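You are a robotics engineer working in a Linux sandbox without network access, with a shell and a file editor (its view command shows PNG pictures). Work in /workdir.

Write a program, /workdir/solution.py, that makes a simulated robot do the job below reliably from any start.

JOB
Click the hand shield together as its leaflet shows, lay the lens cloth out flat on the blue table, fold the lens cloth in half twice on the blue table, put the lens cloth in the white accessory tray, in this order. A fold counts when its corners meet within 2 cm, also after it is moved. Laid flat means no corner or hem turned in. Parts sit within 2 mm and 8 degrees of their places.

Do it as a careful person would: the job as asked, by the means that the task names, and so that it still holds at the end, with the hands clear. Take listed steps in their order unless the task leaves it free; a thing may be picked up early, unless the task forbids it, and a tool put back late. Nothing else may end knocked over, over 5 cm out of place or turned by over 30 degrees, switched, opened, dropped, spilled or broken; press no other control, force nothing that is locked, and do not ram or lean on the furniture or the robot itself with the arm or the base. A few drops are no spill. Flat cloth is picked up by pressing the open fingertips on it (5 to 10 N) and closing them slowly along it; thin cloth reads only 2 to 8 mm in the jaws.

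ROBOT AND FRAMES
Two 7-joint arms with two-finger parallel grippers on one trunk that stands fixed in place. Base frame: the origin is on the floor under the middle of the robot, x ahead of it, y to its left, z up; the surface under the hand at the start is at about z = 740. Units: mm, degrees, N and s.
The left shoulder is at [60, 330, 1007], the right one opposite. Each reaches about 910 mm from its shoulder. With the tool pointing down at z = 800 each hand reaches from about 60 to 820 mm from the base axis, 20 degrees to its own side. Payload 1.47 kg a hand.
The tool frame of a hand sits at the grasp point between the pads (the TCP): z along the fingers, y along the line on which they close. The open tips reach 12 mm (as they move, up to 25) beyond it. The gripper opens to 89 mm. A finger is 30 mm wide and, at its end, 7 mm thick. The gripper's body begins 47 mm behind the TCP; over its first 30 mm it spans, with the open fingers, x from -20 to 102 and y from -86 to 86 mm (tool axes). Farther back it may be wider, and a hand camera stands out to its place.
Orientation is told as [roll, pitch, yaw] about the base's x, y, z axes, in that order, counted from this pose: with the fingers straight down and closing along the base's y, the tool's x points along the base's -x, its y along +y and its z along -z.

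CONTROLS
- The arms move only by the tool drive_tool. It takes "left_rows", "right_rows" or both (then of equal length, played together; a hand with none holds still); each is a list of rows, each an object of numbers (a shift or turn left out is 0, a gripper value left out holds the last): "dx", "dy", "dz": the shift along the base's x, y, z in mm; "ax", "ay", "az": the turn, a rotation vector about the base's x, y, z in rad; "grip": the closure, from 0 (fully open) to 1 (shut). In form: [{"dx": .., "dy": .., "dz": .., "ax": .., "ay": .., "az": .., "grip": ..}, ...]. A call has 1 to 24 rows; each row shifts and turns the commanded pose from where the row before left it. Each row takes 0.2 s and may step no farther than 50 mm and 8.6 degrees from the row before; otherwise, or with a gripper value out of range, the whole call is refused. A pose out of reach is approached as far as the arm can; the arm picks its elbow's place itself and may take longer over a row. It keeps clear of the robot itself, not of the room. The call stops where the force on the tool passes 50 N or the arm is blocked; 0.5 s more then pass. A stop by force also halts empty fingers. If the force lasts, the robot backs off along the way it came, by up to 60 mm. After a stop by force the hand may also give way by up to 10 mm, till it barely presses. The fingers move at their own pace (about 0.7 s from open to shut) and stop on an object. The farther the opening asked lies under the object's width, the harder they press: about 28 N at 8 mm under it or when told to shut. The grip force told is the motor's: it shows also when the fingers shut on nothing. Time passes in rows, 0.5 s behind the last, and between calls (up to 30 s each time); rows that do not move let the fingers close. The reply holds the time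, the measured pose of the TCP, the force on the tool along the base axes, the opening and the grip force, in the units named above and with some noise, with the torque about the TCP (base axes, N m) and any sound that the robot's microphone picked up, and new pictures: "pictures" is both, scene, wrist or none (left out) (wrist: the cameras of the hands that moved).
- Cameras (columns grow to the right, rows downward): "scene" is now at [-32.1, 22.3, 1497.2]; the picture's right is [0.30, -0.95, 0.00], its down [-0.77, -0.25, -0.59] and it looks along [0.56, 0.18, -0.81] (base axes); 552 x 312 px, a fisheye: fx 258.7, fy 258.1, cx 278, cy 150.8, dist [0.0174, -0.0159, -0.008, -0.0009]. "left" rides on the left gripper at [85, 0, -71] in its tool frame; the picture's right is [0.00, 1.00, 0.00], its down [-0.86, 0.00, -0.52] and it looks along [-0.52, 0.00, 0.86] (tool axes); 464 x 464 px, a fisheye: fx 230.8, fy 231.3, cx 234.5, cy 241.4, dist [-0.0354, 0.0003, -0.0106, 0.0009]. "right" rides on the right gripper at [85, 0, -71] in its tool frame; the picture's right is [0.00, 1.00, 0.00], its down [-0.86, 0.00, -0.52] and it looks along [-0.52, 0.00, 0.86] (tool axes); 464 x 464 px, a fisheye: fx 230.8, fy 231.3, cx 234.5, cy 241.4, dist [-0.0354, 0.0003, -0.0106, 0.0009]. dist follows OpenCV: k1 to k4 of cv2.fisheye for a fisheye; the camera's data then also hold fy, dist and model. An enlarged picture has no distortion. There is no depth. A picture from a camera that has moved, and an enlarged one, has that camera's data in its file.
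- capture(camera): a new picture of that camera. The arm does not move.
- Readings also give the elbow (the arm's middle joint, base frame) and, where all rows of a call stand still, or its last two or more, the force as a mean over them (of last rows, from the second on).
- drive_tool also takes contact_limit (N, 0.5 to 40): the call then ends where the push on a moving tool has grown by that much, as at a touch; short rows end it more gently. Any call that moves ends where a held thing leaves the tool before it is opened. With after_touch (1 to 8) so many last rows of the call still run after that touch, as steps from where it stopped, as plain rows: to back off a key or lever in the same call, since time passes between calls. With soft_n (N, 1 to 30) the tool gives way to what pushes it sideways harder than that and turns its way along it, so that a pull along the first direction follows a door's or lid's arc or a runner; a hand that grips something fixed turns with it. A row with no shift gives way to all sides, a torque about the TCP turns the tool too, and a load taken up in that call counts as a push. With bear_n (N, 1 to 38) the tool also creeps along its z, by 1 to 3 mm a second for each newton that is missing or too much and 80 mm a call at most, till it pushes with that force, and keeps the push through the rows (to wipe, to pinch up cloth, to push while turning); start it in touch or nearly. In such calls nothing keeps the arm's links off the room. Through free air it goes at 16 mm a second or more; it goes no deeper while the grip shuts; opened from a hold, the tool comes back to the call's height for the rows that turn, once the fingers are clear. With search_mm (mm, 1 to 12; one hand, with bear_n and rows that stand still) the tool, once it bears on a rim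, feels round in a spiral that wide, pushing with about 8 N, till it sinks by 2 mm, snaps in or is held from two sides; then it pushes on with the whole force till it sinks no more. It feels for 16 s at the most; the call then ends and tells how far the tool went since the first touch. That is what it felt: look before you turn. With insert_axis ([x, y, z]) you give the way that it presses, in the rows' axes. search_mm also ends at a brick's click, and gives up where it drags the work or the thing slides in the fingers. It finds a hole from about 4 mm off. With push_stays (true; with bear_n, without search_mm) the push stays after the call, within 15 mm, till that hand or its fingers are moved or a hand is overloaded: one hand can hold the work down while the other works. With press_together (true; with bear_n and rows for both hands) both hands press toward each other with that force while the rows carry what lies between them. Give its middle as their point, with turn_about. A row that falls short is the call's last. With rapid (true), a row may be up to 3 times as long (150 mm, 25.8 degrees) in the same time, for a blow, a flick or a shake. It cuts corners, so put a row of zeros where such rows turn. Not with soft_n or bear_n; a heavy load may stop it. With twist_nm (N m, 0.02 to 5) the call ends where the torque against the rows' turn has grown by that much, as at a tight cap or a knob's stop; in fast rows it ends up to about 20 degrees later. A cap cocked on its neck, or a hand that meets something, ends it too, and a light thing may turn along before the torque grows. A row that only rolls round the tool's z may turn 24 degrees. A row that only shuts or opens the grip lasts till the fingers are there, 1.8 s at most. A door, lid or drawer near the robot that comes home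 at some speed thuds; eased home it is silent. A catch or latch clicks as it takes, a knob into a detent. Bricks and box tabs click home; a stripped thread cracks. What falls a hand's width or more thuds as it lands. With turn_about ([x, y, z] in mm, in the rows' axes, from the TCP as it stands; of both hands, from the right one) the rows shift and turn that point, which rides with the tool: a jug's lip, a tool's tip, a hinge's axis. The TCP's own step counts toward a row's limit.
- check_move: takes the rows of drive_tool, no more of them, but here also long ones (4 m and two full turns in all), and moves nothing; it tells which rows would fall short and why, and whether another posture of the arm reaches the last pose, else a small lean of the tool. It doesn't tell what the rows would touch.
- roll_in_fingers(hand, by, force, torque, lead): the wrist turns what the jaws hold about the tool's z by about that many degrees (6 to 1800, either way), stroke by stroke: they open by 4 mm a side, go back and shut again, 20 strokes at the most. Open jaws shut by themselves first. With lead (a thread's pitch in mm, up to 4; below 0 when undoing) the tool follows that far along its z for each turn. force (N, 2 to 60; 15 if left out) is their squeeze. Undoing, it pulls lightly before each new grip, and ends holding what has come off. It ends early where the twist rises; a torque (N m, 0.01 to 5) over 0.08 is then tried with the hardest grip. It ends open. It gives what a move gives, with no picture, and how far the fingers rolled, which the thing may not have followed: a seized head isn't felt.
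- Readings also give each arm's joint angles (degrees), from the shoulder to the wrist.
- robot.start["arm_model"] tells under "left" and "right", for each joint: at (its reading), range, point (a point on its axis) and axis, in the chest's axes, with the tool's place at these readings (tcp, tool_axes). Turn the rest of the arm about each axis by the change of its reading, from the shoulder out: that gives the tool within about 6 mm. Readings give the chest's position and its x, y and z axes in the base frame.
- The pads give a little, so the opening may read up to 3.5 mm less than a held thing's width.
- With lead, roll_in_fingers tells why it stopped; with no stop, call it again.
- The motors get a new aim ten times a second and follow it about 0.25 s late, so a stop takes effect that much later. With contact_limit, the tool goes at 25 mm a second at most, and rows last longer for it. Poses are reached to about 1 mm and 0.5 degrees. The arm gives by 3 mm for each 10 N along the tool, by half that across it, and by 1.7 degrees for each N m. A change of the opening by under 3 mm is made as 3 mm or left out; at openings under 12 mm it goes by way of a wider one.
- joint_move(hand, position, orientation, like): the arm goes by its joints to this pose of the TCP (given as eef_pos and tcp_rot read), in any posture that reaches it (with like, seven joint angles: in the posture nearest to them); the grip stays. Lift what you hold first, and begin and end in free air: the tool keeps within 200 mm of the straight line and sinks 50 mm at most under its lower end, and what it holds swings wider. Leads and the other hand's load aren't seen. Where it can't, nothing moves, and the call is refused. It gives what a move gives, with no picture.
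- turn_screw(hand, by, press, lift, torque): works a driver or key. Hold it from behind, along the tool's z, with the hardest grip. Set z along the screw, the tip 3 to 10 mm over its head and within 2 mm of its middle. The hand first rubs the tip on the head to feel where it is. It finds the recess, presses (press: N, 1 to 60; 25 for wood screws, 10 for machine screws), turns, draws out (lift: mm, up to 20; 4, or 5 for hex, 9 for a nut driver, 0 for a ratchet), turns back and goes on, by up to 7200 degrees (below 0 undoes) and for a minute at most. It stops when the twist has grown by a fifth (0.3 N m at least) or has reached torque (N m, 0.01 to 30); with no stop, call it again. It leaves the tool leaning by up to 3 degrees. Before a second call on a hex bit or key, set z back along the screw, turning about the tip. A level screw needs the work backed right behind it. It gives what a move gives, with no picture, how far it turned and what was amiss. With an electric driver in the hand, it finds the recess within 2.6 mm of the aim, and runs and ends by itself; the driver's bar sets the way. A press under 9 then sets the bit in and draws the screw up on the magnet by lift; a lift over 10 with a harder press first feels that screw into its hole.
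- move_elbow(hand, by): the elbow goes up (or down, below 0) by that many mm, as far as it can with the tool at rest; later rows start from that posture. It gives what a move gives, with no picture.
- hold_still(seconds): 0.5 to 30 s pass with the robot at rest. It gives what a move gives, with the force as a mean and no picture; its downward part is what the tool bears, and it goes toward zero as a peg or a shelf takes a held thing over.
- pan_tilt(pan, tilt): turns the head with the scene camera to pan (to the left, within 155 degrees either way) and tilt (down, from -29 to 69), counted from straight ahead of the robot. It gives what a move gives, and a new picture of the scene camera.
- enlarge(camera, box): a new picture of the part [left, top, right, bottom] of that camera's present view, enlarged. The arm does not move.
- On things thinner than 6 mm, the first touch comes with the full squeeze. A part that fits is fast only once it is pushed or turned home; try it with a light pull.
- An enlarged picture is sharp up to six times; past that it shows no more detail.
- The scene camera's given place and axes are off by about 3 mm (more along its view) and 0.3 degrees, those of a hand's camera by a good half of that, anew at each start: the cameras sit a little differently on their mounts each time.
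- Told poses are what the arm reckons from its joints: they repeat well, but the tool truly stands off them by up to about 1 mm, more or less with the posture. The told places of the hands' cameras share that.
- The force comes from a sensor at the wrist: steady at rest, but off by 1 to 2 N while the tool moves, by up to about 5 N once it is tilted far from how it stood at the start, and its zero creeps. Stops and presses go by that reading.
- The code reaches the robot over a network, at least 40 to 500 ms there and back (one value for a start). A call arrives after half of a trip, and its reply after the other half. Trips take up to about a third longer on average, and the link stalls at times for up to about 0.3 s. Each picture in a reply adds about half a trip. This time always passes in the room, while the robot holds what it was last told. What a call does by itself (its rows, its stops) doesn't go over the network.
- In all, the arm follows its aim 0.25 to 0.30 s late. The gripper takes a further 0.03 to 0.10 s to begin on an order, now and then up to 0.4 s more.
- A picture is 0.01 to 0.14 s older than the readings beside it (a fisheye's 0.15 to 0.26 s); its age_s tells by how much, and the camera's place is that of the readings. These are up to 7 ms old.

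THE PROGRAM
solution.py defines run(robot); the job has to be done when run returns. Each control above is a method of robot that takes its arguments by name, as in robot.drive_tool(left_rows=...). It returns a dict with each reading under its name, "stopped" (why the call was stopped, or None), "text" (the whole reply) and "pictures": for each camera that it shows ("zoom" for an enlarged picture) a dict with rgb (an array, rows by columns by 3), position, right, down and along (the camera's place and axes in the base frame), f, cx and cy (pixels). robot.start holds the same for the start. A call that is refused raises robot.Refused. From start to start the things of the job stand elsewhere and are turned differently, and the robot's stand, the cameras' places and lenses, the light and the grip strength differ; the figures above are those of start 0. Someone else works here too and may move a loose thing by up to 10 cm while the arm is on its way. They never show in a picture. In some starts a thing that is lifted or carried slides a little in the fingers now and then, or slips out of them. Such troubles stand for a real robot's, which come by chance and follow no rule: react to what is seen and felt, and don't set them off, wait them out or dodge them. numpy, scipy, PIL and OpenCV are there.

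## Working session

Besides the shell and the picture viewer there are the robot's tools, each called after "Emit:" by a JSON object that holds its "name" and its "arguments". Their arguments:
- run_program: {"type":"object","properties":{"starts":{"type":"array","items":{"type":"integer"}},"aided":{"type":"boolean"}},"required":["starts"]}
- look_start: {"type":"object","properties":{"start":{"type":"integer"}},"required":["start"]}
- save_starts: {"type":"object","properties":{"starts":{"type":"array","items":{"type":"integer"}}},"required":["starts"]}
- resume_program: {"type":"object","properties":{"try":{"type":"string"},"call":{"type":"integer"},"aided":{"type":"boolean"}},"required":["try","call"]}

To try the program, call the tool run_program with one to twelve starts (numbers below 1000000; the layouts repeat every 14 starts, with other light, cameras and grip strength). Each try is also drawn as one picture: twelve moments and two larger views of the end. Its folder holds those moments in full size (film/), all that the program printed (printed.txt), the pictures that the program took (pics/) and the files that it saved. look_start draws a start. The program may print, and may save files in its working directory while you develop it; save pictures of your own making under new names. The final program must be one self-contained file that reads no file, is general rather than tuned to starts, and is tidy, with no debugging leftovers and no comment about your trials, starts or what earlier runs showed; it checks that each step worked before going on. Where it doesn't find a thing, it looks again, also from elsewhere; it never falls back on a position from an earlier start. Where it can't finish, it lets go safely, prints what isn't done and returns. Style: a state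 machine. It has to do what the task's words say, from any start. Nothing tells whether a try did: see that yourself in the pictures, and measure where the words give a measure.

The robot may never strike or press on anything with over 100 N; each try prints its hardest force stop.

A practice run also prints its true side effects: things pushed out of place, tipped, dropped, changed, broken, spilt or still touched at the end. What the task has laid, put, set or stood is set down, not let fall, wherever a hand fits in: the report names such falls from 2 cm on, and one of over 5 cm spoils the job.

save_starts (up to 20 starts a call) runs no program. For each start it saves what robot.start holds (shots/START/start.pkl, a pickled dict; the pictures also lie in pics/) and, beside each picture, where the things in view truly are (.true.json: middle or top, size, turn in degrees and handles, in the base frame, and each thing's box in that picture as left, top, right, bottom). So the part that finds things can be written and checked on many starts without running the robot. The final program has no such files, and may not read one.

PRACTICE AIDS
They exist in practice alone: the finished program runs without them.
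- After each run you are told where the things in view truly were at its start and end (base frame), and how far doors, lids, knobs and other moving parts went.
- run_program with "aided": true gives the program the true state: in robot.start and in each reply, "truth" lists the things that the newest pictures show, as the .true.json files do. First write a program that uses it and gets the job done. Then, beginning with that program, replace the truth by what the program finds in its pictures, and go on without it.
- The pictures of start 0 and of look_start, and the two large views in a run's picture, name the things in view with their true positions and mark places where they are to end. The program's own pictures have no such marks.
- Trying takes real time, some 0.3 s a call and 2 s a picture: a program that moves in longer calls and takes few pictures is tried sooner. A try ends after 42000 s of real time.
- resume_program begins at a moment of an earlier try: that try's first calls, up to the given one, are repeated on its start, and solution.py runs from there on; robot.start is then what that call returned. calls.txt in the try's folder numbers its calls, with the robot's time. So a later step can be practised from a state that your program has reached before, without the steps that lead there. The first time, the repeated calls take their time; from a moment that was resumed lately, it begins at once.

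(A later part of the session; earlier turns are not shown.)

```bash
cd /workdir/dev; wc -l core.py vis.py asm.py cloth0.py tray.py cloth.py top.py dbg.py e24.py; cat e24.py
```

```text
   414 core.py
   240 vis.py
   387 asm.py
   274 cloth0.py
    94 tray.py
   360 cloth.py
   210 top.py
   104 dbg.py
    84 e24.py
  2167 total
CAP = 680
import json, random
def true_k(rig):
    t = truth(rig.last, 'lens cloth')
    return None if not t else np.array(t['own_corners'], float)
class ClothOnly(Job):
    def next_part(self): return State.MAKE_ROOM
    def survey_board(self):
        self.shield.survey(); return State.MAKE_ROOM
    def fold_once(self):
        log('== FOLD_ONCE t%.0f' % self.rig.last['t'])
        rig, cloth = self.rig, self.cloth; self.passes = []
        rig.drive({rig.left: STILL[:1]}); k = true_k(rig); c = k[:, :2].mean(0)
        self.ids = [int(np.argmax((k[:, :2] - c) @ heading(a))) for a in (-135, 135, -45, 45)]  # top near, top far, low near, low far
        cloth.fold_once(); cloth.survey(); rig.drive({rig.left: STILL[:1]}); k = true_k(rig)[self.ids]
        log('  fold1 top-low near', k[0] - k[2], 'far', k[1] - k[3], 'halved', cloth.halved)
        if cloth.corners is None or cloth.shape.area > 0.62 * SIDE ** 2 or measures(cloth.corners)[0] < 270: raise Trouble('no strip')
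        corner_shot(cloth, 1, (-50, 50)); corner_shot(cloth, 2, (50, 50))
        return State.FOLD_AGAIN
    def fold_again(self):
        log('== FOLD_AGAIN t%.0f' % self.rig.last['t'])
        try: return self.trials()
        except Trouble as e:
            log('!!', e); raise
        except Exception:
            log('!! CRASH', traceback.format_exc()); raise Trouble('crash')
    def trials(self):
        rig, cloth = self.rig, self.cloth; R, L = rig.right, rig.left
        rnd = random.Random(os.getcwd() + str(rig.last['t']))
        for cells in (15, 12, 9):
            if cells < 15: cloth.survey()
            if cloth.corners is None: raise Trouble('no strip')
            a, b = cloth.shape.middles(cloth.corners); C = cloth.corners; fwd = unit(C[3] - C[0]); line = -across(fwd); way = bearing(line)
            back = cells * 16.55 - measures(C)[0] / 2
            a, b = a - back * fwd, b - back * fwd
            a, b = [cloth.shape.outline[np.argmin(np.linalg.norm(cloth.shape.outline - p, axis=1))] @ line * line + p @ fwd * fwd for p in (a, b)]
            p = dict(cells=cells, method=rnd.choice(['sim', 'tent', 'tent', 'tent', 'tent', 'cross', 'notch']), way=way, a=a.tolist(), b=b.tolist(), opening=40, inset=5, lean=-12, lift=0)
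            if p['method'] == 'tent': p.update(lift=rnd.choice([15, 30, 45]), inset=rnd.choice([5, 5, 18, 30]), lean=rnd.choice([-12, -3]), opening=rnd.choice([40, 40, 45]))
            p['inO'] = max(14, cloth.zone(0, 60)[1] - a[1])
            pr = footing(R, a + p['inO'] * line, way + 180, 47)
            follow({R: [shifted(pr, dz=110)], L: [shifted(footing(L, b, way + 180, 3), dz=130)]}, opening=40)
            def look():
                follow({L: [shifted(footing(L, b, way + 180, 3), dz=30)]}, opening=40); L.drive(STILL[:1])
                with suppress(Trouble): return hems(L.look(square(b, 30, TABLE)), b, line)
                return b, -1
            hem, p['bare'] = look(); p['K0'] = true_k(rig)[self.ids].tolist()
            if length(hem - b) < 9: b = hem
            if p['method'] == 'cross':
                pl = stance(at(b - 30 * line, TABLE), way + 90); p['close'] = rnd.choice([14, 22])
                follow({L: [shifted(pl, dz=40)]}, opening=44); settle({L: pl}, 44); press([L], 8)
                L.drive([{'grip': grip_for(44 - p['close'])}, {}]); L.move(L.aim + 30 * UP); p['bare2'] = look()[1]
            if p['method'] == 'notch':
                pinch({L: footing(L, b - 8 * line, way + 180, -12)}, 36); p['w_notch'] = L.opening
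                L.move(L.aim + at(-14 * line, -4), speed=50); L.move(opening=40); L.move(L.aim + 30 * UP); p['bare2'] = look()[1]
            pl = footing(L, b - p['inset'] * line, way + 180, p['lean']); rig.drive({L: STILL[:1]}); p['K1'] = true_k(rig)[self.ids].tolist()
            if p['method'] == 'tent':
                follow({L: [shifted(pl, dz=35)]}, opening=p['opening'])
                pinch({R: pr}, 40); h = p['lift']; reach = length(b - a) - p['inO']
                R.drive(R.rows(R.aim + at((reach - math.sqrt(reach ** 2 - (h + 16) ** 2)) * line, h - 8), speed=80) + STILL[:1]); p['K2'] = true_k(rig)[self.ids].tolist()
                L.look(square(b - 25 * line, 50, TABLE))
                pinch({L: pl}, p['opening'])
            else: pinch({R: pr, L: pl}, 40)
            p['w'] = [R.opening, L.opening]
            with suppress(Slip):
                follow({R: [shifted(pr, dz=35)], L: [shifted(pl, dz=35)]}, 80); rig.drive({R: STILL, L: STILL})
            p.update(K3=true_k(rig)[self.ids].tolist(), w3=[R.opening, L.opening], g3=[R.reading('grasp_force'), L.reading('grasp_force')], tipL=tip_of(L).tolist(), tipR=tip_of(R).tolist())
            L.look(square(b - 10 * line, 60, TABLE + 15))
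            with open('pinch.jsonl', 'a') as f: print(json.dumps(p), file=f)
            log('  trial', cells, p['method'], p['w3'])
            if cells > 9:
                with suppress(Slip):
                    follow({R: [shifted(pr, dz=4)], L: [shifted(pl, dz=4)]}, 80); press([R, L], 6)
                rig.drive({arm: [{'grip': grip_for(50)}, {}] for arm in (R, L)}, bear_n=6, insert_axis=[0, 0, -1])
                rig.drive({arm: arm.rows(arm.aim + 60 * UP) for arm in (R, L)}); cloth.clear_right()
        follow({R: [shifted(pr, dz=12)], L: [shifted(pl, dz=12)]}, 80)
        grip = cloth.hang(way, 55); log('  jaws', R.opening, L.opening)
        cloth.both([cloth.crease(grip, 130, 55, 26), cloth.crease(grip, 178, 55, 11)], 110)
        let_go(rig.arms); cloth.clear_right(); cloth.survey(); rig.drive({L: STILL[:1]})
        log('  fold2', (true_k(rig)[self.ids] - np.r_[cloth.zone.origin, 740]).round().tolist())
        return State.JUDGE_CLOTH
def run(robot):
    global PATIENCE
    PATIENCE = CAP - 90
    ClothOnly(robot).run()
```

```bash
cd /workdir/dev; cat cloth.py
```

```text
# ---------------------------------------------------------------- the lens cloth

class Cloth:
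    """Spreading the lens cloth, folding it and drawing it into the tray."""

    def __init__(self, rig, zone, tray):
        self.rig, self.zone, self.tray, self.left, self.right = rig, zone, tray, rig.left, rig.right
        self.outward = azimuth(self.right, zone(60, 60))
        self.shape = self.corners = None

    # ---- looking

    def clear_right(self):
        """Take the right hand out of the picture and out of the left arm's way."""
        now, zone = stance_of(self.right), self.zone
        if now[1] > zone(0, -200)[1] or now[2] < TABLE + 200:
            follow({self.right: [shifted(now, dy=-25, dz=max(0, TABLE + 115 - now[2])), stance(zone(10, -150, 150), now[3], 15, 90)]})
            self.right.travel(*pose_at(self.right, stance(zone(10, -230, 250), 225)))

    def survey(self):
        """Find the cloth's outline from high up, and the rectangle that it fills, if there is one."""
        for u, v in ((170, 195), (130, 420), (120, 60)):
            plan = Plan(look_over(self.left, self.zone(u, v), 350), self.zone(u, v), 235, TABLE + 2)
            with suppress(Trouble):
                self.shape = Shape(plan, (plan.y > self.zone(0, -25)[1]) & (plan.x > self.zone(-25, 0)[0]))
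                if self.shape.area > 5000:
                    break
        else:
            raise Trouble("the cloth is not in sight")
        self.corners = None
        with suppress(Trouble):
            corners = self.shape.rectangle()
            if abs(self.shape.area / np.prod(measures(corners)[:2]) - 1) < 0.13:
                self.corners = corners

    def see(self, arm, point, half):
        """The cloth round a point, as this hand's camera shows it from nearby."""
        arm.drive(STILL[:1])
        close = half < 80
        plan = Plan(arm.look(square(point, half, TABLE) if close else None), point, half + 10, TABLE + 2, 0.5 if close else 1.0)
        free = (plan.y > self.zone(0, 3)[1]) & (plan.x > self.zone(-12, 0)[0]) & (self.tray.distance(np.dstack([plan.x, plan.y])) > 0)
        return Shape(plan, free if close else plan.y > self.zone(0, 3)[1], 20 if close else 6)

    def fills(self, depths, widths, slack):
        """Whether the cloth fills a rectangle with sides in these ranges."""
        if self.corners is None:
            return False
        depth, width, _ = measures(self.corners)
        return depths[0] <= depth <= depths[1] and widths[0] <= width <= widths[1] and np.less(self.shape.misfit(self.corners), slack).all()

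    @property
    def overhangs(self):
        return self.shape.outline[:, 0].min() < self.zone(-3, 0)[0]

    @property
    def spread_out(self):
        return self.shape.area > 0.5 * SIDE ** 2 and self.fills((170, 320), (215, 320), 50)

    @property
    def flat(self):
        return self.fills((288, 308), (284, 308), (12, 9, 8.5)) and not self.overhangs

    @property
    def halved(self):
        return self.fills((283, 315), (135, 168), 18)

    @property
    def quartered(self):
        return self.fills((135, 172), (135, 172), 22)

    @property
    def side_turned_in(self):
        return not self.fills((225, 320), (280, 308), (30, 20, 20))

    @property
    def placed(self):
        """Whether the spread cloth lies where both hands can work on it."""
        corners = self.corners
        grasp = (corners[0] + corners[3]) / 2 + [0, 14] if self.flat else corners[0] + 16
        return (not self.overhangs and reaches(self.right, grasp) and abs(measures(corners)[2]) < 18
                and (corners > self.zone(0, 12)).all() and (corners < self.zone(350, 385)).all())

    @property
    def stowed(self):
        pic = self.tray.find()
        self.shape = Shape(Plan(pic, self.tray.pose.origin, 200, TABLE + 8), glare=2)
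        self.corners = self.shape.rectangle()
        return self.quartered and self.tray.distance(self.shape.outline).max() < 0

    # ---- holding

    @property
    def span(self):
        return length(tip_of(self.left) - tip_of(self.right))

    def check_hold(self, arms):
        if not all(map(has_cloth, arms)):
            raise Slip("the cloth has slipped from the fingers")

    def both(self, pairs, speed=220.0):
        """Take the right and the left hand through pairs of stances."""
        follow({self.right: [pair[0] for pair in pairs], self.left: [pair[1] for pair in pairs]}, speed)

    def lifted(self, by):
        return [shifted(stance_of(arm), dz=by) for arm in (self.right, self.left)]

    def foothold(self, arm, shape, target, opening, yaw, lean):
        """The stance for a pinch near a target, with the fingers clear of the front edge, the board and the tray."""
        places = np.dstack([shape.plan.x, shape.plan.y])
        room = (places > self.zone(4, 12) + (opening / 2 + 8) * np.abs(heading(yaw + 90))).all(2)
        room &= np.abs(self.tray.distance(places)) > opening / 2 + 18
        return footing(arm, shape.foothold(target, opening, yaw, lean, room), yaw, lean)

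    def take_corners(self, goals):
        """Pinch corners after a closer look. Goals tell for each hand the corner, the way into the cloth, its yaw and its lean."""
        for opening in (41, 48, 56):
            follow({arm: [shifted(footing(arm, tip + 25 * inward, yaw, lean), dz=95)] for arm, (tip, inward, yaw, lean) in goals.items()},
                   opening=opening)
            places = {}
            for arm, (tip, inward, yaw, lean) in goals.items():
                shape = self.see(arm, tip + 15 * inward, 60)
                tip = shape.extreme(-inward, tip, 40)
                places[arm], goals[arm] = self.foothold(arm, shape, tip, opening, yaw, lean), (tip, shape.inward(tip), yaw, lean)
            goals = {arm: goals[arm] for arm in pinch(places, opening)}
            if not goals:
                return
        raise Trouble("the fingers have not caught the corner")

    def corner(self, way):
        """The outline's corner toward a bearing, and the way into the cloth from there."""
        tip = self.shape.extreme(heading(way))
        return tip, self.shape.inward(tip)

    def set_down(self):
        """Bring what the hands hold over the table, let go of it and take the right hand away."""
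        held = {arm: stance_of(arm) for arm in self.rig.arms if has_cloth(arm)}
        if held:
            ahead = max(0, self.zone(270, 0)[0] - max(place[0] for place in held.values()))
            follow({arm: [shifted(place, dz=max(0, TABLE + 50 - place[2])), shifted(place, ahead, dz=TABLE + 48 - place[2])]
                    for arm, place in held.items()}, 170)
        low = [arm for arm in self.rig.arms if tip_of(arm)[2] < TABLE + 80]
        if low:
            let_go(low, 45)
        self.clear_right()

    # ---- spreading

    def pair(self, u, v, height, span, lean, yaws=(0, 180)):
        """The stances of the two hands with a hem between them along the front edge."""
        lean = min(lean, np.interp(self.zone.origin[0], [325, 365], [45, 27]))  # close to the trunk, it keeps the arms apart
        return (stance(self.zone(u, v, height), 180 + self.outward + yaws[0], lean, self.outward),
                stance(self.zone(u, v + span, height), yaws[1]))

    def stretch(self):
        """Move the left hand away from the right until the hem between them is taut."""
        left = self.left
        self.check_hold(self.rig.arms)
        taut = left.move(left.aim + [0, max(262 - self.span, 1), 0], speed=60, contact_limit=3.0)["stopped"]
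        return self.span - (6 if taut else 0)

    def comb(self, taut=True, yaws=(0, 180), far=290):
        """Hang the cloth beyond the front edge and draw it over that edge, which opens what is turned in."""
        span = np.clip(self.span - 8, 175, 255)
        self.both([self.pair(20, 55, 290, span, 42, yaws), self.pair(-48, 55, 285, span, 45, yaws)])
        span = self.stretch() if taut else span
        self.both([self.pair(*step, span, lean, yaws) for *step, lean in ((-48, 50, 100, 42), (0, 45, 58, 30), (far, 40, 48, 25))], 170)
        self.check_hold(self.rig.arms)
        return span

    def loose_end(self, other):
        """The stance for a pinch at the cloth's outermost end, or at the one across from it."""
        shape, zone = self.shape, self.zone
        out = shape.outline - shape.middle
        reach = np.linalg.norm(out, axis=1) - np.maximum(shape.outline[:, 0] - zone(275, 0)[0], 0)
        if other:
            reach[out @ out[reach.argmax()] > 0] = 0
        tip = shape.outline[reach.argmax()]
        if shape.area > 0.57 * SIDE ** 2:  # held at a corner, it would hang with two corners together
            tip = shape.extreme(across(unit(shape.middle - tip)), tip, 85)
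        places = [self.foothold(self.left, shape, tip, 42, yaw, lean) for yaw in range(120, 300, 30) for lean in (8, -8)]
        return min(places, key=lambda place: length(place[:2] - tip) + max(0, place[0] + 105 * heading(place[3] - 180)[0] - zone(370, 0)[0]))

    def trail(self, other):
        """Lift the cloth by a loose end and draw it over the front edge, so that a corner comes last."""
        left, zone, place = self.left, self.zone, self.loose_end(other)
        follow({left: [shifted(place, dz=110)]}, opening=42)
        if pinch({left: place}, 42):
            raise Trouble("the fingers have not caught the cloth")
        follow({left: [shifted(place, dz=220)] + [stance(zone(*step), 180) for step in (
            (0, 70, 400), (-60, 30, 380), (-60, 25, 140), (0, 25, 60), (195, 90, 60))]})
        self.check_hold([left])

    def take_tail(self):
        """Draw the trailing cloth on until its last corner lies on the table, and take that with the right hand."""
        left, right, zone = self.left, self.right, self.zone
        follow({right: [stance(zone(*step), 180 + self.outward, 35, self.outward) for step in ((-10, -100, 150), (0, 15, 115))]}, opening=45)
        for _ in range(7):
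            shape = self.see(right, zone(80, 95), 120)
            tip = shape.outline[np.argmax(np.linalg.norm(shape.outline - tip_of(left)[:2], axis=1))]
            short = shape.outline[:, 0].min() < zone(14, 0)[0]
            if not short and tip[1] > zone(0, 30)[1]:
                break
            step = at(28 * heading(25 if short else 70), 36 if short else 0)
            follow({left: [shifted(stance_of(left), *step)]}, 120)
        self.check_hold([left])
        distance, height = length(tip - tip_of(left)[:2]), tip_of(left)[2] - TABLE
        if distance < 145 or distance + 0.75 * height < 235 or not reaches(right, tip + 18 * shape.inward(tip)):
            raise Trouble("no corner trails within reach")
        self.take_corners({right: (tip, shape.inward(tip), 180 + self.outward, 25)})
        if right.opening > 2.65:
            raise Trouble("more than one corner trails")

    def take_next_corner(self):
        """Comb the cloth out, and change the left hand over to the corner that then trails."""
        self.both([self.lifted(50)])
        self.comb(taut=False)
        let_go([self.left], 45)
        self.survey()
        tip, inward = self.corner(-165)
        distance = length(tip - tip_of(self.right)[:2])
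        if distance < 135:
            raise Trouble("the cloth is still doubled")
        if distance < 195:
            follow({self.right: [shifted(stance_of(self.right), dy=-10, dz=85)]})
        self.take_corners({self.left: (tip, inward, 180 + np.clip(bearing(inward), -60 if distance > 195 else 0, 45), 12)})
        follow({self.left: [shifted(stance_of(self.left), dy=max(0, 200 - distance), dz=30)]})

    def spread(self):
        """Comb the cloth out from two neighbouring corners and leave it on the table."""
        self.both([self.lifted(50)])
        self.comb()
        self.set_down()

    def lay_back(self, dab):
        """Lift the cloth by its near corners, lay it toward the robot and let them hang over the front edge.

        With dab, the far hem is first laid down the other way round, which opens it where it is turned under.
        """
        slant, yaws = measures(self.corners)[2], (0, 135)
        self.take_corners({self.right: (*self.corner(slant - 135), 180 + self.outward, 20), self.left: (*self.corner(slant + 135), 135, 12)})
        span = self.span - 4
        self.both([self.lifted(40)])
        self.both([self.pair(150, 48, 220, span, 25, yaws), self.pair(235, 48, 315, span, 25, yaws)])
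        span = self.stretch()
        if dab:
            self.both([self.pair(*step, span, 25, yaws) for step in ((90, 48, 310), (140, 48, 270), (250, 48, 140))], 150)
            self.rig.drive({self.left: STILL * 4})
        self.both([self.pair(275, 48, 315, span, 25, yaws)])
        self.both([self.pair(*step, span, lean, yaws) for *step, lean in ((220, 48, 280, 25), (0, 52, 58, 33), (-48, 52, 14, 38))], 150)
        self.rig.drive({arm: arm.rows(opening=45) + STILL[:1] + arm.rows(arm.aim + [-8, 0, 90]) for arm in self.rig.arms})
        self.clear_right()

    def turn_round(self):
        """Lift the cloth by its right side and comb it out from there, which turns it by a quarter."""
        slant = measures(self.corners)[2]
        self.take_corners({self.right: (*self.corner(slant - 135), 170 + self.outward, 20), self.left: (*self.corner(slant - 45), 135, 12)})
        span = self.span - 12
        right = stance(self.zone(30, 50, 250), 190 + self.outward, 40, self.outward)
        self.both([self.lifted(120), (right, stance(right[:3] + at(span * heading(45), 0), 180))])
        self.comb(yaws=(15, 225), far=285)
        self.set_down()

    def slide(self):
        """Slide the spread cloth to the middle of the zone, drawing it on the line that also turns it straight."""
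        depth, width, slant = measures(self.corners)
        axes, centre = np.array([heading(slant), heading(slant + 90)]), self.corners.mean(0)
        hidden = max(0, SIDE - 6 - depth) if self.overhangs else 0
        shift = self.zone(22 + depth / 2 + hidden, 36 + width / 2) - centre
        moment = -math.radians(slant) * (0.38 * SIDE) ** 2
        if length(shift) < abs(moment) / 190:
            shift = abs(moment) / 190 * unit(shift + [10, 0])
        line = centre + np.clip(moment / length(shift), -95, 95) * across(unit(shift)) + np.arange(200.0)[:, None] * unit(shift)
        beyond = np.maximum(np.abs((line - centre) @ axes.T) - [depth / 2 - 28, width / 2 - 50], 0).sum(1)
        contact = line[np.flatnonzero(beyond <= beyond.min())[-1]]
        contact = np.maximum(contact, self.zone(22, 60))
        rub(self.left, stance(at(contact, TABLE), 180 + slant), 70, shift + math.radians(slant) * across(contact - centre), -slant)

    # ---- folding

    def crease(self, grip, u, v, height, way=90.0, pitch=90.0, roll=0.0):
        """The stances of the two hands that hold a crease from this point of the zone along a bearing."""
        span, pitches = grip
        return [stance_from(at(self.zone(u, v) + far * heading(way), TABLE + height + 14 * math.sin(math.radians(abs(lean)))),
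                            turn(at(heading(way), 0), roll) @ tool(way + 180, lean, way), way + 180)
                for far, lean in ((0, min(pitch, pitches[0])), (span, pitches[1]))]

    def hang(self, way, v):
        """Lift the crease and draw the two halves over the front edge. Tells the hands' distance and their leans."""
        held = self.lifted(0)
        grip = length(held[1][:2] - held[0][:2]) - 2, [place[4:] @ heading(way) for place in held]
        self.both([self.lifted(135), self.crease(grip, 60, v, 160), self.crease(grip, -48, v, 155)], 140)
        self.check_hold(self.rig.arms)
        self.both([self.crease(grip, -48, v, 85), self.crease(grip, 15, v, 68)], 110)
        return grip

    def fold_once(self):
        """Lift the cloth by both ends of its middle line, lay the halves on each other and swing them round to the board."""
        right, left = self.right, self.left
        a, b = self.shape.middles(self.corners)
        line, way = unit(b - a), bearing(b - a)
        places = {right: footing(right, a + 14 * line, way + 180, 30), left: footing(left, b - 8 * line, way + 180, -12)}
        follow({arm: [shifted(place, dz=110)] for arm, place in places.items()})
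        if pinch(places, 40):
            raise Trouble("the fingers have not caught the cloth")
        grip = self.hang(way, 95)
        self.both([self.crease(grip, *step) for step in (
            (55, 95, 45, 84), (70, 95, 28, 70), (72, 95, 20, 55, 40), (68, 90, 16, 42, 36, 10),
            (60, 83, 14, 30, 30, 18), (50, 68, 12, 17, 20, 22), (42, 48, 10, 7, 12, 22))], 130)
        let_go(self.rig.arms)
        self.clear_right()

    def bare_lower_hem(self, hem, line):
        """The fingers catch only what they stand on: nudge the upper layer until a few mm of the lower one show."""
        left, yaw = self.left, bearing(line) + 180
        for nudges in range(4):
            follow({left: [shifted(footing(left, hem, yaw, 3), dz=30)]}, opening=50)
            left.drive(STILL[:1])
            hem, bare = hems(left.look(square(hem, 30, TABLE)), hem, line)
            if 4 <= bare <= 11 or nudges == 3:
                return hem
            rub(left, footing(left, hem - (max(bare, 3) + 7) * line, yaw, -12), 50, (bare - 7) * line)

    def fold_again(self):
        """The same with the strip, which is laid straight ahead."""
        right, left = self.right, self.left
        a, b = self.shape.middles(self.corners)
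        line, way = unit(b - a), bearing(b - a)
        place = footing(right, a + max(28, self.zone(0, 60)[1] - a[1]) * line, way + 180, 47)
        follow({right: [shifted(place, dz=110)], left: [shifted(footing(left, b, way + 180, 3), dz=130)]}, opening=50)
        hem = self.bare_lower_hem(b, line)
        if pinch({right: place, left: footing(left, hem - 4 * line, way + 180, -12)}, 48):
            raise Trouble("the fingers have not caught the cloth")
        grip = self.hang(way, 55)
        self.both([self.crease(grip, 130, 55, 26), self.crease(grip, 178, 55, 11)], 110)
        let_go(self.rig.arms)
        self.clear_right()

    def stow(self):
        """Draw the folded cloth by its closed corner, which ties all layers, round to the tray and in along its diagonal."""
        left, zone, tray = self.left, self.zone, self.tray.pose
        way = bearing(self.corners[3] - self.corners[1])
        place = footing(left, self.corners[3] - 27 * heading(way), way + 180, -6)
        left.travel(*pose_at(left, shifted(place, dz=90)))
        if pinch({left: place}, 46):
            raise Trouble("the fingers have not caught the cloth")
        entry = heading(tray.yaw + 135)
        start, end = place[:2], tray.origin[:2] + 58 * entry
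        knots = np.array([start, start + 95 * heading(way + 50), zone(305, 150), zone(305, 290), end - 250 * entry, end])
        points = interpolate.BSpline([0, 0, 0, 0, 0.35, 0.6, 1, 1, 1, 1], knots, 3)(np.linspace(0, 1, 33))
        path = []
        for before, point in zip(points, points[1:]):
            way += math.degrees(length(point - before) / 121 * math.sin(math.radians(bearing(point - before) - way)))
            height = np.interp(length(point - end), [0, 110, 190, 260, 330], [18, 36, 50, 50, 24])
            path.append(stance(at(point, TABLE + height), way + 180, 6, way + 180))
        follow({left: path}, 160)
        self.check_hold([left])
        press([left], 3, [{}, {}, {"grip": grip_for(50)}, {}])
        left.move(left.aim + 80 * UP)
```

```bash
cd /workdir/dev; cat cloth0.py
```

```text
# ---------------------------------------------------------------- seeing the cloth

SIDE = 300.0


def yellow(rgb):
    r, g, b = shades(rgb)
    return (g - b > 0.16 * g + 4) & (g > 0.7 * r) & (r > 0.95 * g) & ((g - b > 0.36 * g) | (r > 245))


def across(way):
    """A quarter turn to the right."""
    return np.array([way[1], -way[0]])


class Shape:
    """The cloth's outline in a plan."""

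    def __init__(self, plan, allowed=True, glare=6.0):
        self.plan = plan
        r, g, b = shades(plan.rgb)
        washed_out = (r - b > -8) & (np.minimum(r, g) > max(205, 0.94 * np.percentile(g, 98))) & (glare > 10)
        sure = biggest(ndimage.binary_opening((yellow(plan.rgb) | washed_out) & plan.seen & allowed, iterations=2))
        pale = (((r - b > 4) & (g > 0.7 * r)) | (np.minimum(r, g) > 248)) & plan.seen & allowed
        self.mask = ndimage.binary_fill_holes(ndimage.binary_dilation(sure, iterations=int(glare / plan.step), mask=pale | sure))
        self.area = self.mask.sum() * plan.step ** 2
        if self.area < 200:
            raise Trouble("the cloth is not in view")
        contours = cv2.findContours(self.mask.astype(np.uint8), cv2.RETR_EXTERNAL, cv2.CHAIN_APPROX_NONE)[0]
        self.outline = plan.place(max(contours, key=len)[:, 0])
        self.middle = self.centre_of(self.mask)

    def centre_of(self, mask):
        return np.array([self.plan.x[mask].mean(), self.plan.y[mask].mean()])

    def within(self, point, radius):
        return self.mask & (np.hypot(self.plan.x - point[0], self.plan.y - point[1]) < radius)

    def extreme(self, way, near=(0, 0), radius=np.inf):
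        """The point of the outline that lies farthest along a way."""
        distance = np.linalg.norm(self.outline - near, axis=1)
        points = self.outline[distance <= max(radius, distance.min() + 10)]
        return points[np.argmax(points @ way)]

    def inward(self, tip):
        return unit(self.centre_of(self.within(tip, 45)) - tip)

    def gap(self, point):
        """How far a point lies outside the cloth."""
        return max(0.0, -cv2.pointPolygonTest(self.outline.astype(np.float32), tuple(map(float, point)), True))

    def rectangle(self):
        """The corners of the rectangle on which the sides lie: near right, near left, far left, far right."""
        slant = wrap(cv2.minAreaRect(self.outline.astype(np.float32))[2], 90)
        for _ in range(3):
            axes = np.array([heading(slant), heading(slant + 90)])
            local = (self.outline - self.middle) @ axes.T
            ends, turns, weights = np.zeros((2, 2)), [], []
            for k, j in np.ndindex(2, 2):
                along, out = local[:, 1 - k], local[:, k]
                side = (np.abs(along) < 0.7 * np.abs(along).max()) & ((2 * j - 1) * out > 0.5 * ((2 * j - 1) * out).max())
                if side.sum() < 10:
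                    raise Trouble("the cloth has no four sides")
                ends[k, j] = np.median(out[side])
                turns.append(np.polyfit(along[side], out[side], 1)[0] * (2 * k - 1))
                weights.append(float(side.sum()) ** 2)
            slant += math.degrees(np.average(turns, weights=weights))
        return np.array([self.middle + [ends[0, i], ends[1, j]] @ axes for i, j in ((0, 0), (0, 1), (1, 1), (1, 0))])

    def misfit(self, corners):
        """How far the cloth stays short of a rectangle's corners and sides, and how far it sticks out of it."""
        sides = [self.gap(a + s * (b - a)) for a, b in zip(corners, np.roll(corners, 1, 0)) for s in np.linspace(0.15, 0.85, 12)]
        out = -min(cv2.pointPolygonTest(corners.astype(np.float32), tuple(map(float, p)), True) for p in self.outline[::3])
        return max(self.gap(corner) for corner in corners), max(sides), out

    def middles(self, corners):
        """The points of the right and the left side that lie halfway between the near and the far hem."""
        axes = np.array([unit(corners[3] - corners[0]), unit(corners[1] - corners[0])])
        ahead, aside = axes @ (self.outline - corners[0]).T
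        depth, width, _ = measures(corners)
        points = []
        for inside in (aside, width - aside):
            lane = np.abs(inside - 30) < 15
            half = (np.median(ahead[lane & (ahead < depth / 2)]) + np.median(ahead[lane & (ahead > depth / 2)])) / 2
            points.append(corners[0] + [half, np.median(aside[(np.abs(ahead - half) < 25) & (inside < 40)])] @ axes)
        return points

    def foothold(self, target, opening, yaw, lean, allowed):
        """The place nearest to the target at which the low edges of both fingertips stand on the cloth."""
        plan = self.plan
        reach = int((opening / 2 + 16) / plan.step)
        grid = np.moveaxis(np.mgrid[-reach:reach + 1, -reach:reach + 1], 0, 2) * plan.step
        ahead, aside = grid @ heading(yaw - 180) * np.sign(lean), grid @ heading(yaw + 90)
        cost = np.where(self.mask & allowed, np.hypot(plan.x - target[0], plan.y - target[1]), np.inf)
        for finger in (aside - opening / 2, -aside - opening / 2):
            sole = ((ahead >= -2) & (ahead <= 6) & (finger >= -2) & (finger <= 7)).astype(np.float32)
            cover = cv2.filter2D(self.mask.astype(np.float32), -1, sole / sole.sum(), borderType=cv2.BORDER_CONSTANT)
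            cost += 90 * np.maximum(0.92 - cover, 0)
        cell = np.unravel_index(cost.argmin(), cost.shape)
        if np.isinf(cost[cell]):
            raise Trouble("the fingertips find no room on the cloth")
        return np.array([plan.x[cell], plan.y[cell]])


def measures(corners):
    """A rectangle's depth, width and slant."""
    return length(corners[3] - corners[0]), length(corners[1] - corners[0]), bearing(corners[3] - corners[0])


def hems(pic, point, outward):
    """Where the outer hem of two layers passes a point, and how far inside it the upper hem shows as a bright line."""
    outs, asides = np.arange(-40, 20, 0.2), np.arange(-16, 17.0)
    spots = at(point, TABLE + 1.5) + outs[:, None, None] * at(outward, 0) + asides[:, None] * at(across(outward), 0)
    r, _, b = (shade.reshape(spots.shape[:2]) for shade in colours(pic, spots.reshape(-1, 3)))
    fall = -ndimage.gaussian_filter1d(r - b, 2, axis=0, order=1)
    if np.median(fall.max(0)) < 3:
        raise Trouble("the hem is not where it was")
    slope, outer = np.polyfit(asides, ndimage.median_filter(outs[fall.argmax(0)], 7), 1)
    ridges = ndimage.gaussian_filter1d(b, 1, axis=0) - ndimage.gaussian_filter1d(b, 4, axis=0)
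    insets, slopes = np.arange(2, 20, 0.2), slope + np.arange(-0.2, 0.2, 0.01)
    rows = (outer - insets[:, None, None] + slopes[:, None] * asides - outs[0]) / 0.2
    scores = np.percentile(ndimage.map_coordinates(ridges, np.broadcast_arrays(rows, asides - asides[0]), order=1), 25, axis=2).max(1)
    clear = scores.max() > 0.6 * np.percentile(np.abs(ridges[outs < outer - 3]), 85)
    return point + outer * outward, float(insets[scores.argmax()]) if clear else 0.0


# ---------------------------------------------------------------- handling cloth

TIP = 25.0
WRIST_REACH = 622.0


def stance(tip, yaw, lean=0.0, toward=0.0):
    """How a hand stands: the middle of its fingertips, its yaw, and its lean as a vector."""
    return np.r_[tip, yaw, lean * heading(toward)]


def shifted(place, dx=0.0, dy=0.0, dz=0.0):
    return place + [dx, dy, dz, 0, 0, 0]


def axes_at(place):
    return tool(place[3], length(place[4:]), bearing(place[4:]))


def azimuth(arm, point):
    return bearing(np.asarray(point[:2]) - arm.model.shoulder[:2])


def wrist_distance(arm, tip, along):
    flange = tip - 272 * along - arm.model.shoulder
    return length(flange - 76 * unit(flange - along * (flange @ along)))


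def pose_at(arm, place):
    """The tool's position and axes for a stance, leant outward as far as the reach asks for."""
    best = None
    for extra in range(70):
        axes = axes_at(place + np.r_[0, 0, 0, 0, extra * heading(azimuth(arm, place))])
        distance = wrist_distance(arm, place[:3], axes[:, 2])
        if best is None or distance < best[0] - 0.3:
            best = distance, axes
        if distance <= WRIST_REACH:
            break
    return place[:3] - TIP * best[1][:, 2], best[1]


def tip_of(arm):
    return arm.aim + TIP * arm.aim_axes[:, 2]


def stance_from(tip, axes, yaw):
    """The stance with these axes, its yaw told within half a turn of this one."""
    lean, toward = math.degrees(math.acos(min(1, -axes[2, 2]))), bearing(axes[:, 2])
    upright = turn(at(heading(toward - 90), 0), -lean) @ axes[:, 0]
    return stance(tip, yaw + wrap(bearing(upright) + 180 - yaw), lean, toward)


def stance_of(arm, yaw=230.0):
    return stance_from(tip_of(arm), arm.aim_axes, yaw)


def footing(arm, contact, yaw, lean):
    """The stance in which the low edge of the fingertips stands on the contact. A positive lean raises the camera."""
    def leant(by):
        return stance(at(contact, TABLE) + 14 * np.sign(by) * tool(yaw, by, yaw - 180)[:, 0], yaw, by, yaw - 180)

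    while 0 < lean < 48 and wrist_distance(arm, leant(lean)[:3], axes_at(leant(lean))[:, 2]) > WRIST_REACH - 1:
        lean += 1
    return leant(lean)


def follow(paths, speed=220.0, opening=None, **options):
    """Take each hand through its stances, the hands in step."""
    plan = {arm: [] for arm in paths}
    last = {arm: stance_of(arm, path[0][3]) for arm, path in paths.items()}
    for goals in zip(*paths.values()):
        legs = {arm: goal - last[arm] for arm, goal in zip(paths, goals)}
        count = max(math.ceil(max(length(leg[:3]) / (0.2 * speed), length(leg[3:]) / 7.8, 1)) for leg in legs.values())
        for share in np.arange(1, count + 1) / count:
            poses = {arm: pose_at(arm, last[arm] + share * leg) for arm, leg in legs.items()}
            parts = max(math.ceil(max(length(position - arm.aim) / 49.5, length(rotvec(axes @ arm.aim_axes.T)) / 0.148, 1))
                        for arm, (position, axes) in poses.items())
            for arm, pose in poses.items():
                plan[arm] += arm.rows(*pose, opening, count=parts)
        last = dict(zip(paths, goals))
    return next(iter(paths)).rig.drive(plan, **options)


def poised(place, opening, height=4.0):
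    """The stance that holds the opened fingertips so high over their place; they shorten as they open."""
    short = TIP - np.interp(opening, [0, 28, 51, 63, 75, 88], [24.7, 25.2, 22.9, 20.6, 17.6, 12.6])
    return shifted(place, *(short * axes_at(place)[:, 2] + height * UP))


def press(arms, force, rows=3 * [{}]):
    """Bear down on the table while the rows play."""
    arms[0].rig.drive({arm: rows for arm in arms}, bear_n=force, insert_axis=[0, 0, -1])


def reaches(arm, point):
    """Whether the hand can stand on a point of the table."""
    place = footing(arm, point, 180 + azimuth(arm, point), 47)
    return wrist_distance(arm, place[:3], axes_at(place)[:, 2]) <= WRIST_REACH + 3


def has_cloth(arm):
    return 0.25 < arm.opening < 20 and arm.reading("grasp_force") > 1


def settle(places, opening):
    """Bring the opened fingertips down to just over their places."""
    follow({arm: [poised(place, opening, 28), poised(place, opening)] for arm, place in places.items()}, opening=opening)


def pinch(places, opening):
    """Press the open fingertips on the cloth, close them along it and lift a little: the hands that have got too little."""
    arms = list(places)
    settle(places, opening)
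    press(arms, 8)
    with suppress(Slip):
        arms[0].rig.drive({arm: [{"grip": 1.0}, {}] for arm in arms})
        arms[0].rig.drive({arm: arm.rows(arm.aim + 12 * UP, count=2) for arm in arms})
    for arm in arms:
        arm.sync()
    return [arm for arm in arms if arm.opening < 1.2]


def rub(arm, place, opening, shift, spin=0.0):
    """Press lightly on the cloth with open fingers, and move what they stand on."""
    follow({arm: [shifted(place, dz=60)]}, opening=opening)
    settle({arm: place}, opening)
    press([arm], 3)
    press([arm], 3, arm.rows(arm.aim + at(shift, 0), turn(UP, spin) @ arm.aim_axes, speed=90 if length(shift) > 20 else 25) + STILL[:1])
    arm.move(arm.aim + 35 * UP)


def let_go(arms, opening=26.0):
    """Open a little, draw the fingers off along themselves and rise."""
    arms[0].rig.drive({arm: arm.rows(opening=opening) + [{}] + arm.rows(arm.aim - 30 * arm.aim_axes[:, 2], speed=80)
                       + arm.rows(arm.aim + 40 * UP) for arm in arms})


def look_over(arm, point, height):
    """Hold the hand's camera high over a point."""
    for lean in (6, 12, 20, 28, 36):
        axes = tool(180, lean, 0)
        position = at(point, TABLE + height) - axes @ CAMERA_IN_TOOL + [0.7 * height * math.tan(math.radians(8 - lean)), 0, 0]
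        if wrist_distance(arm, position + TIP * axes[:, 2], axes[:, 2]) <= WRIST_REACH:
            break
    arm.travel(position, axes)
    return arm.look()
```

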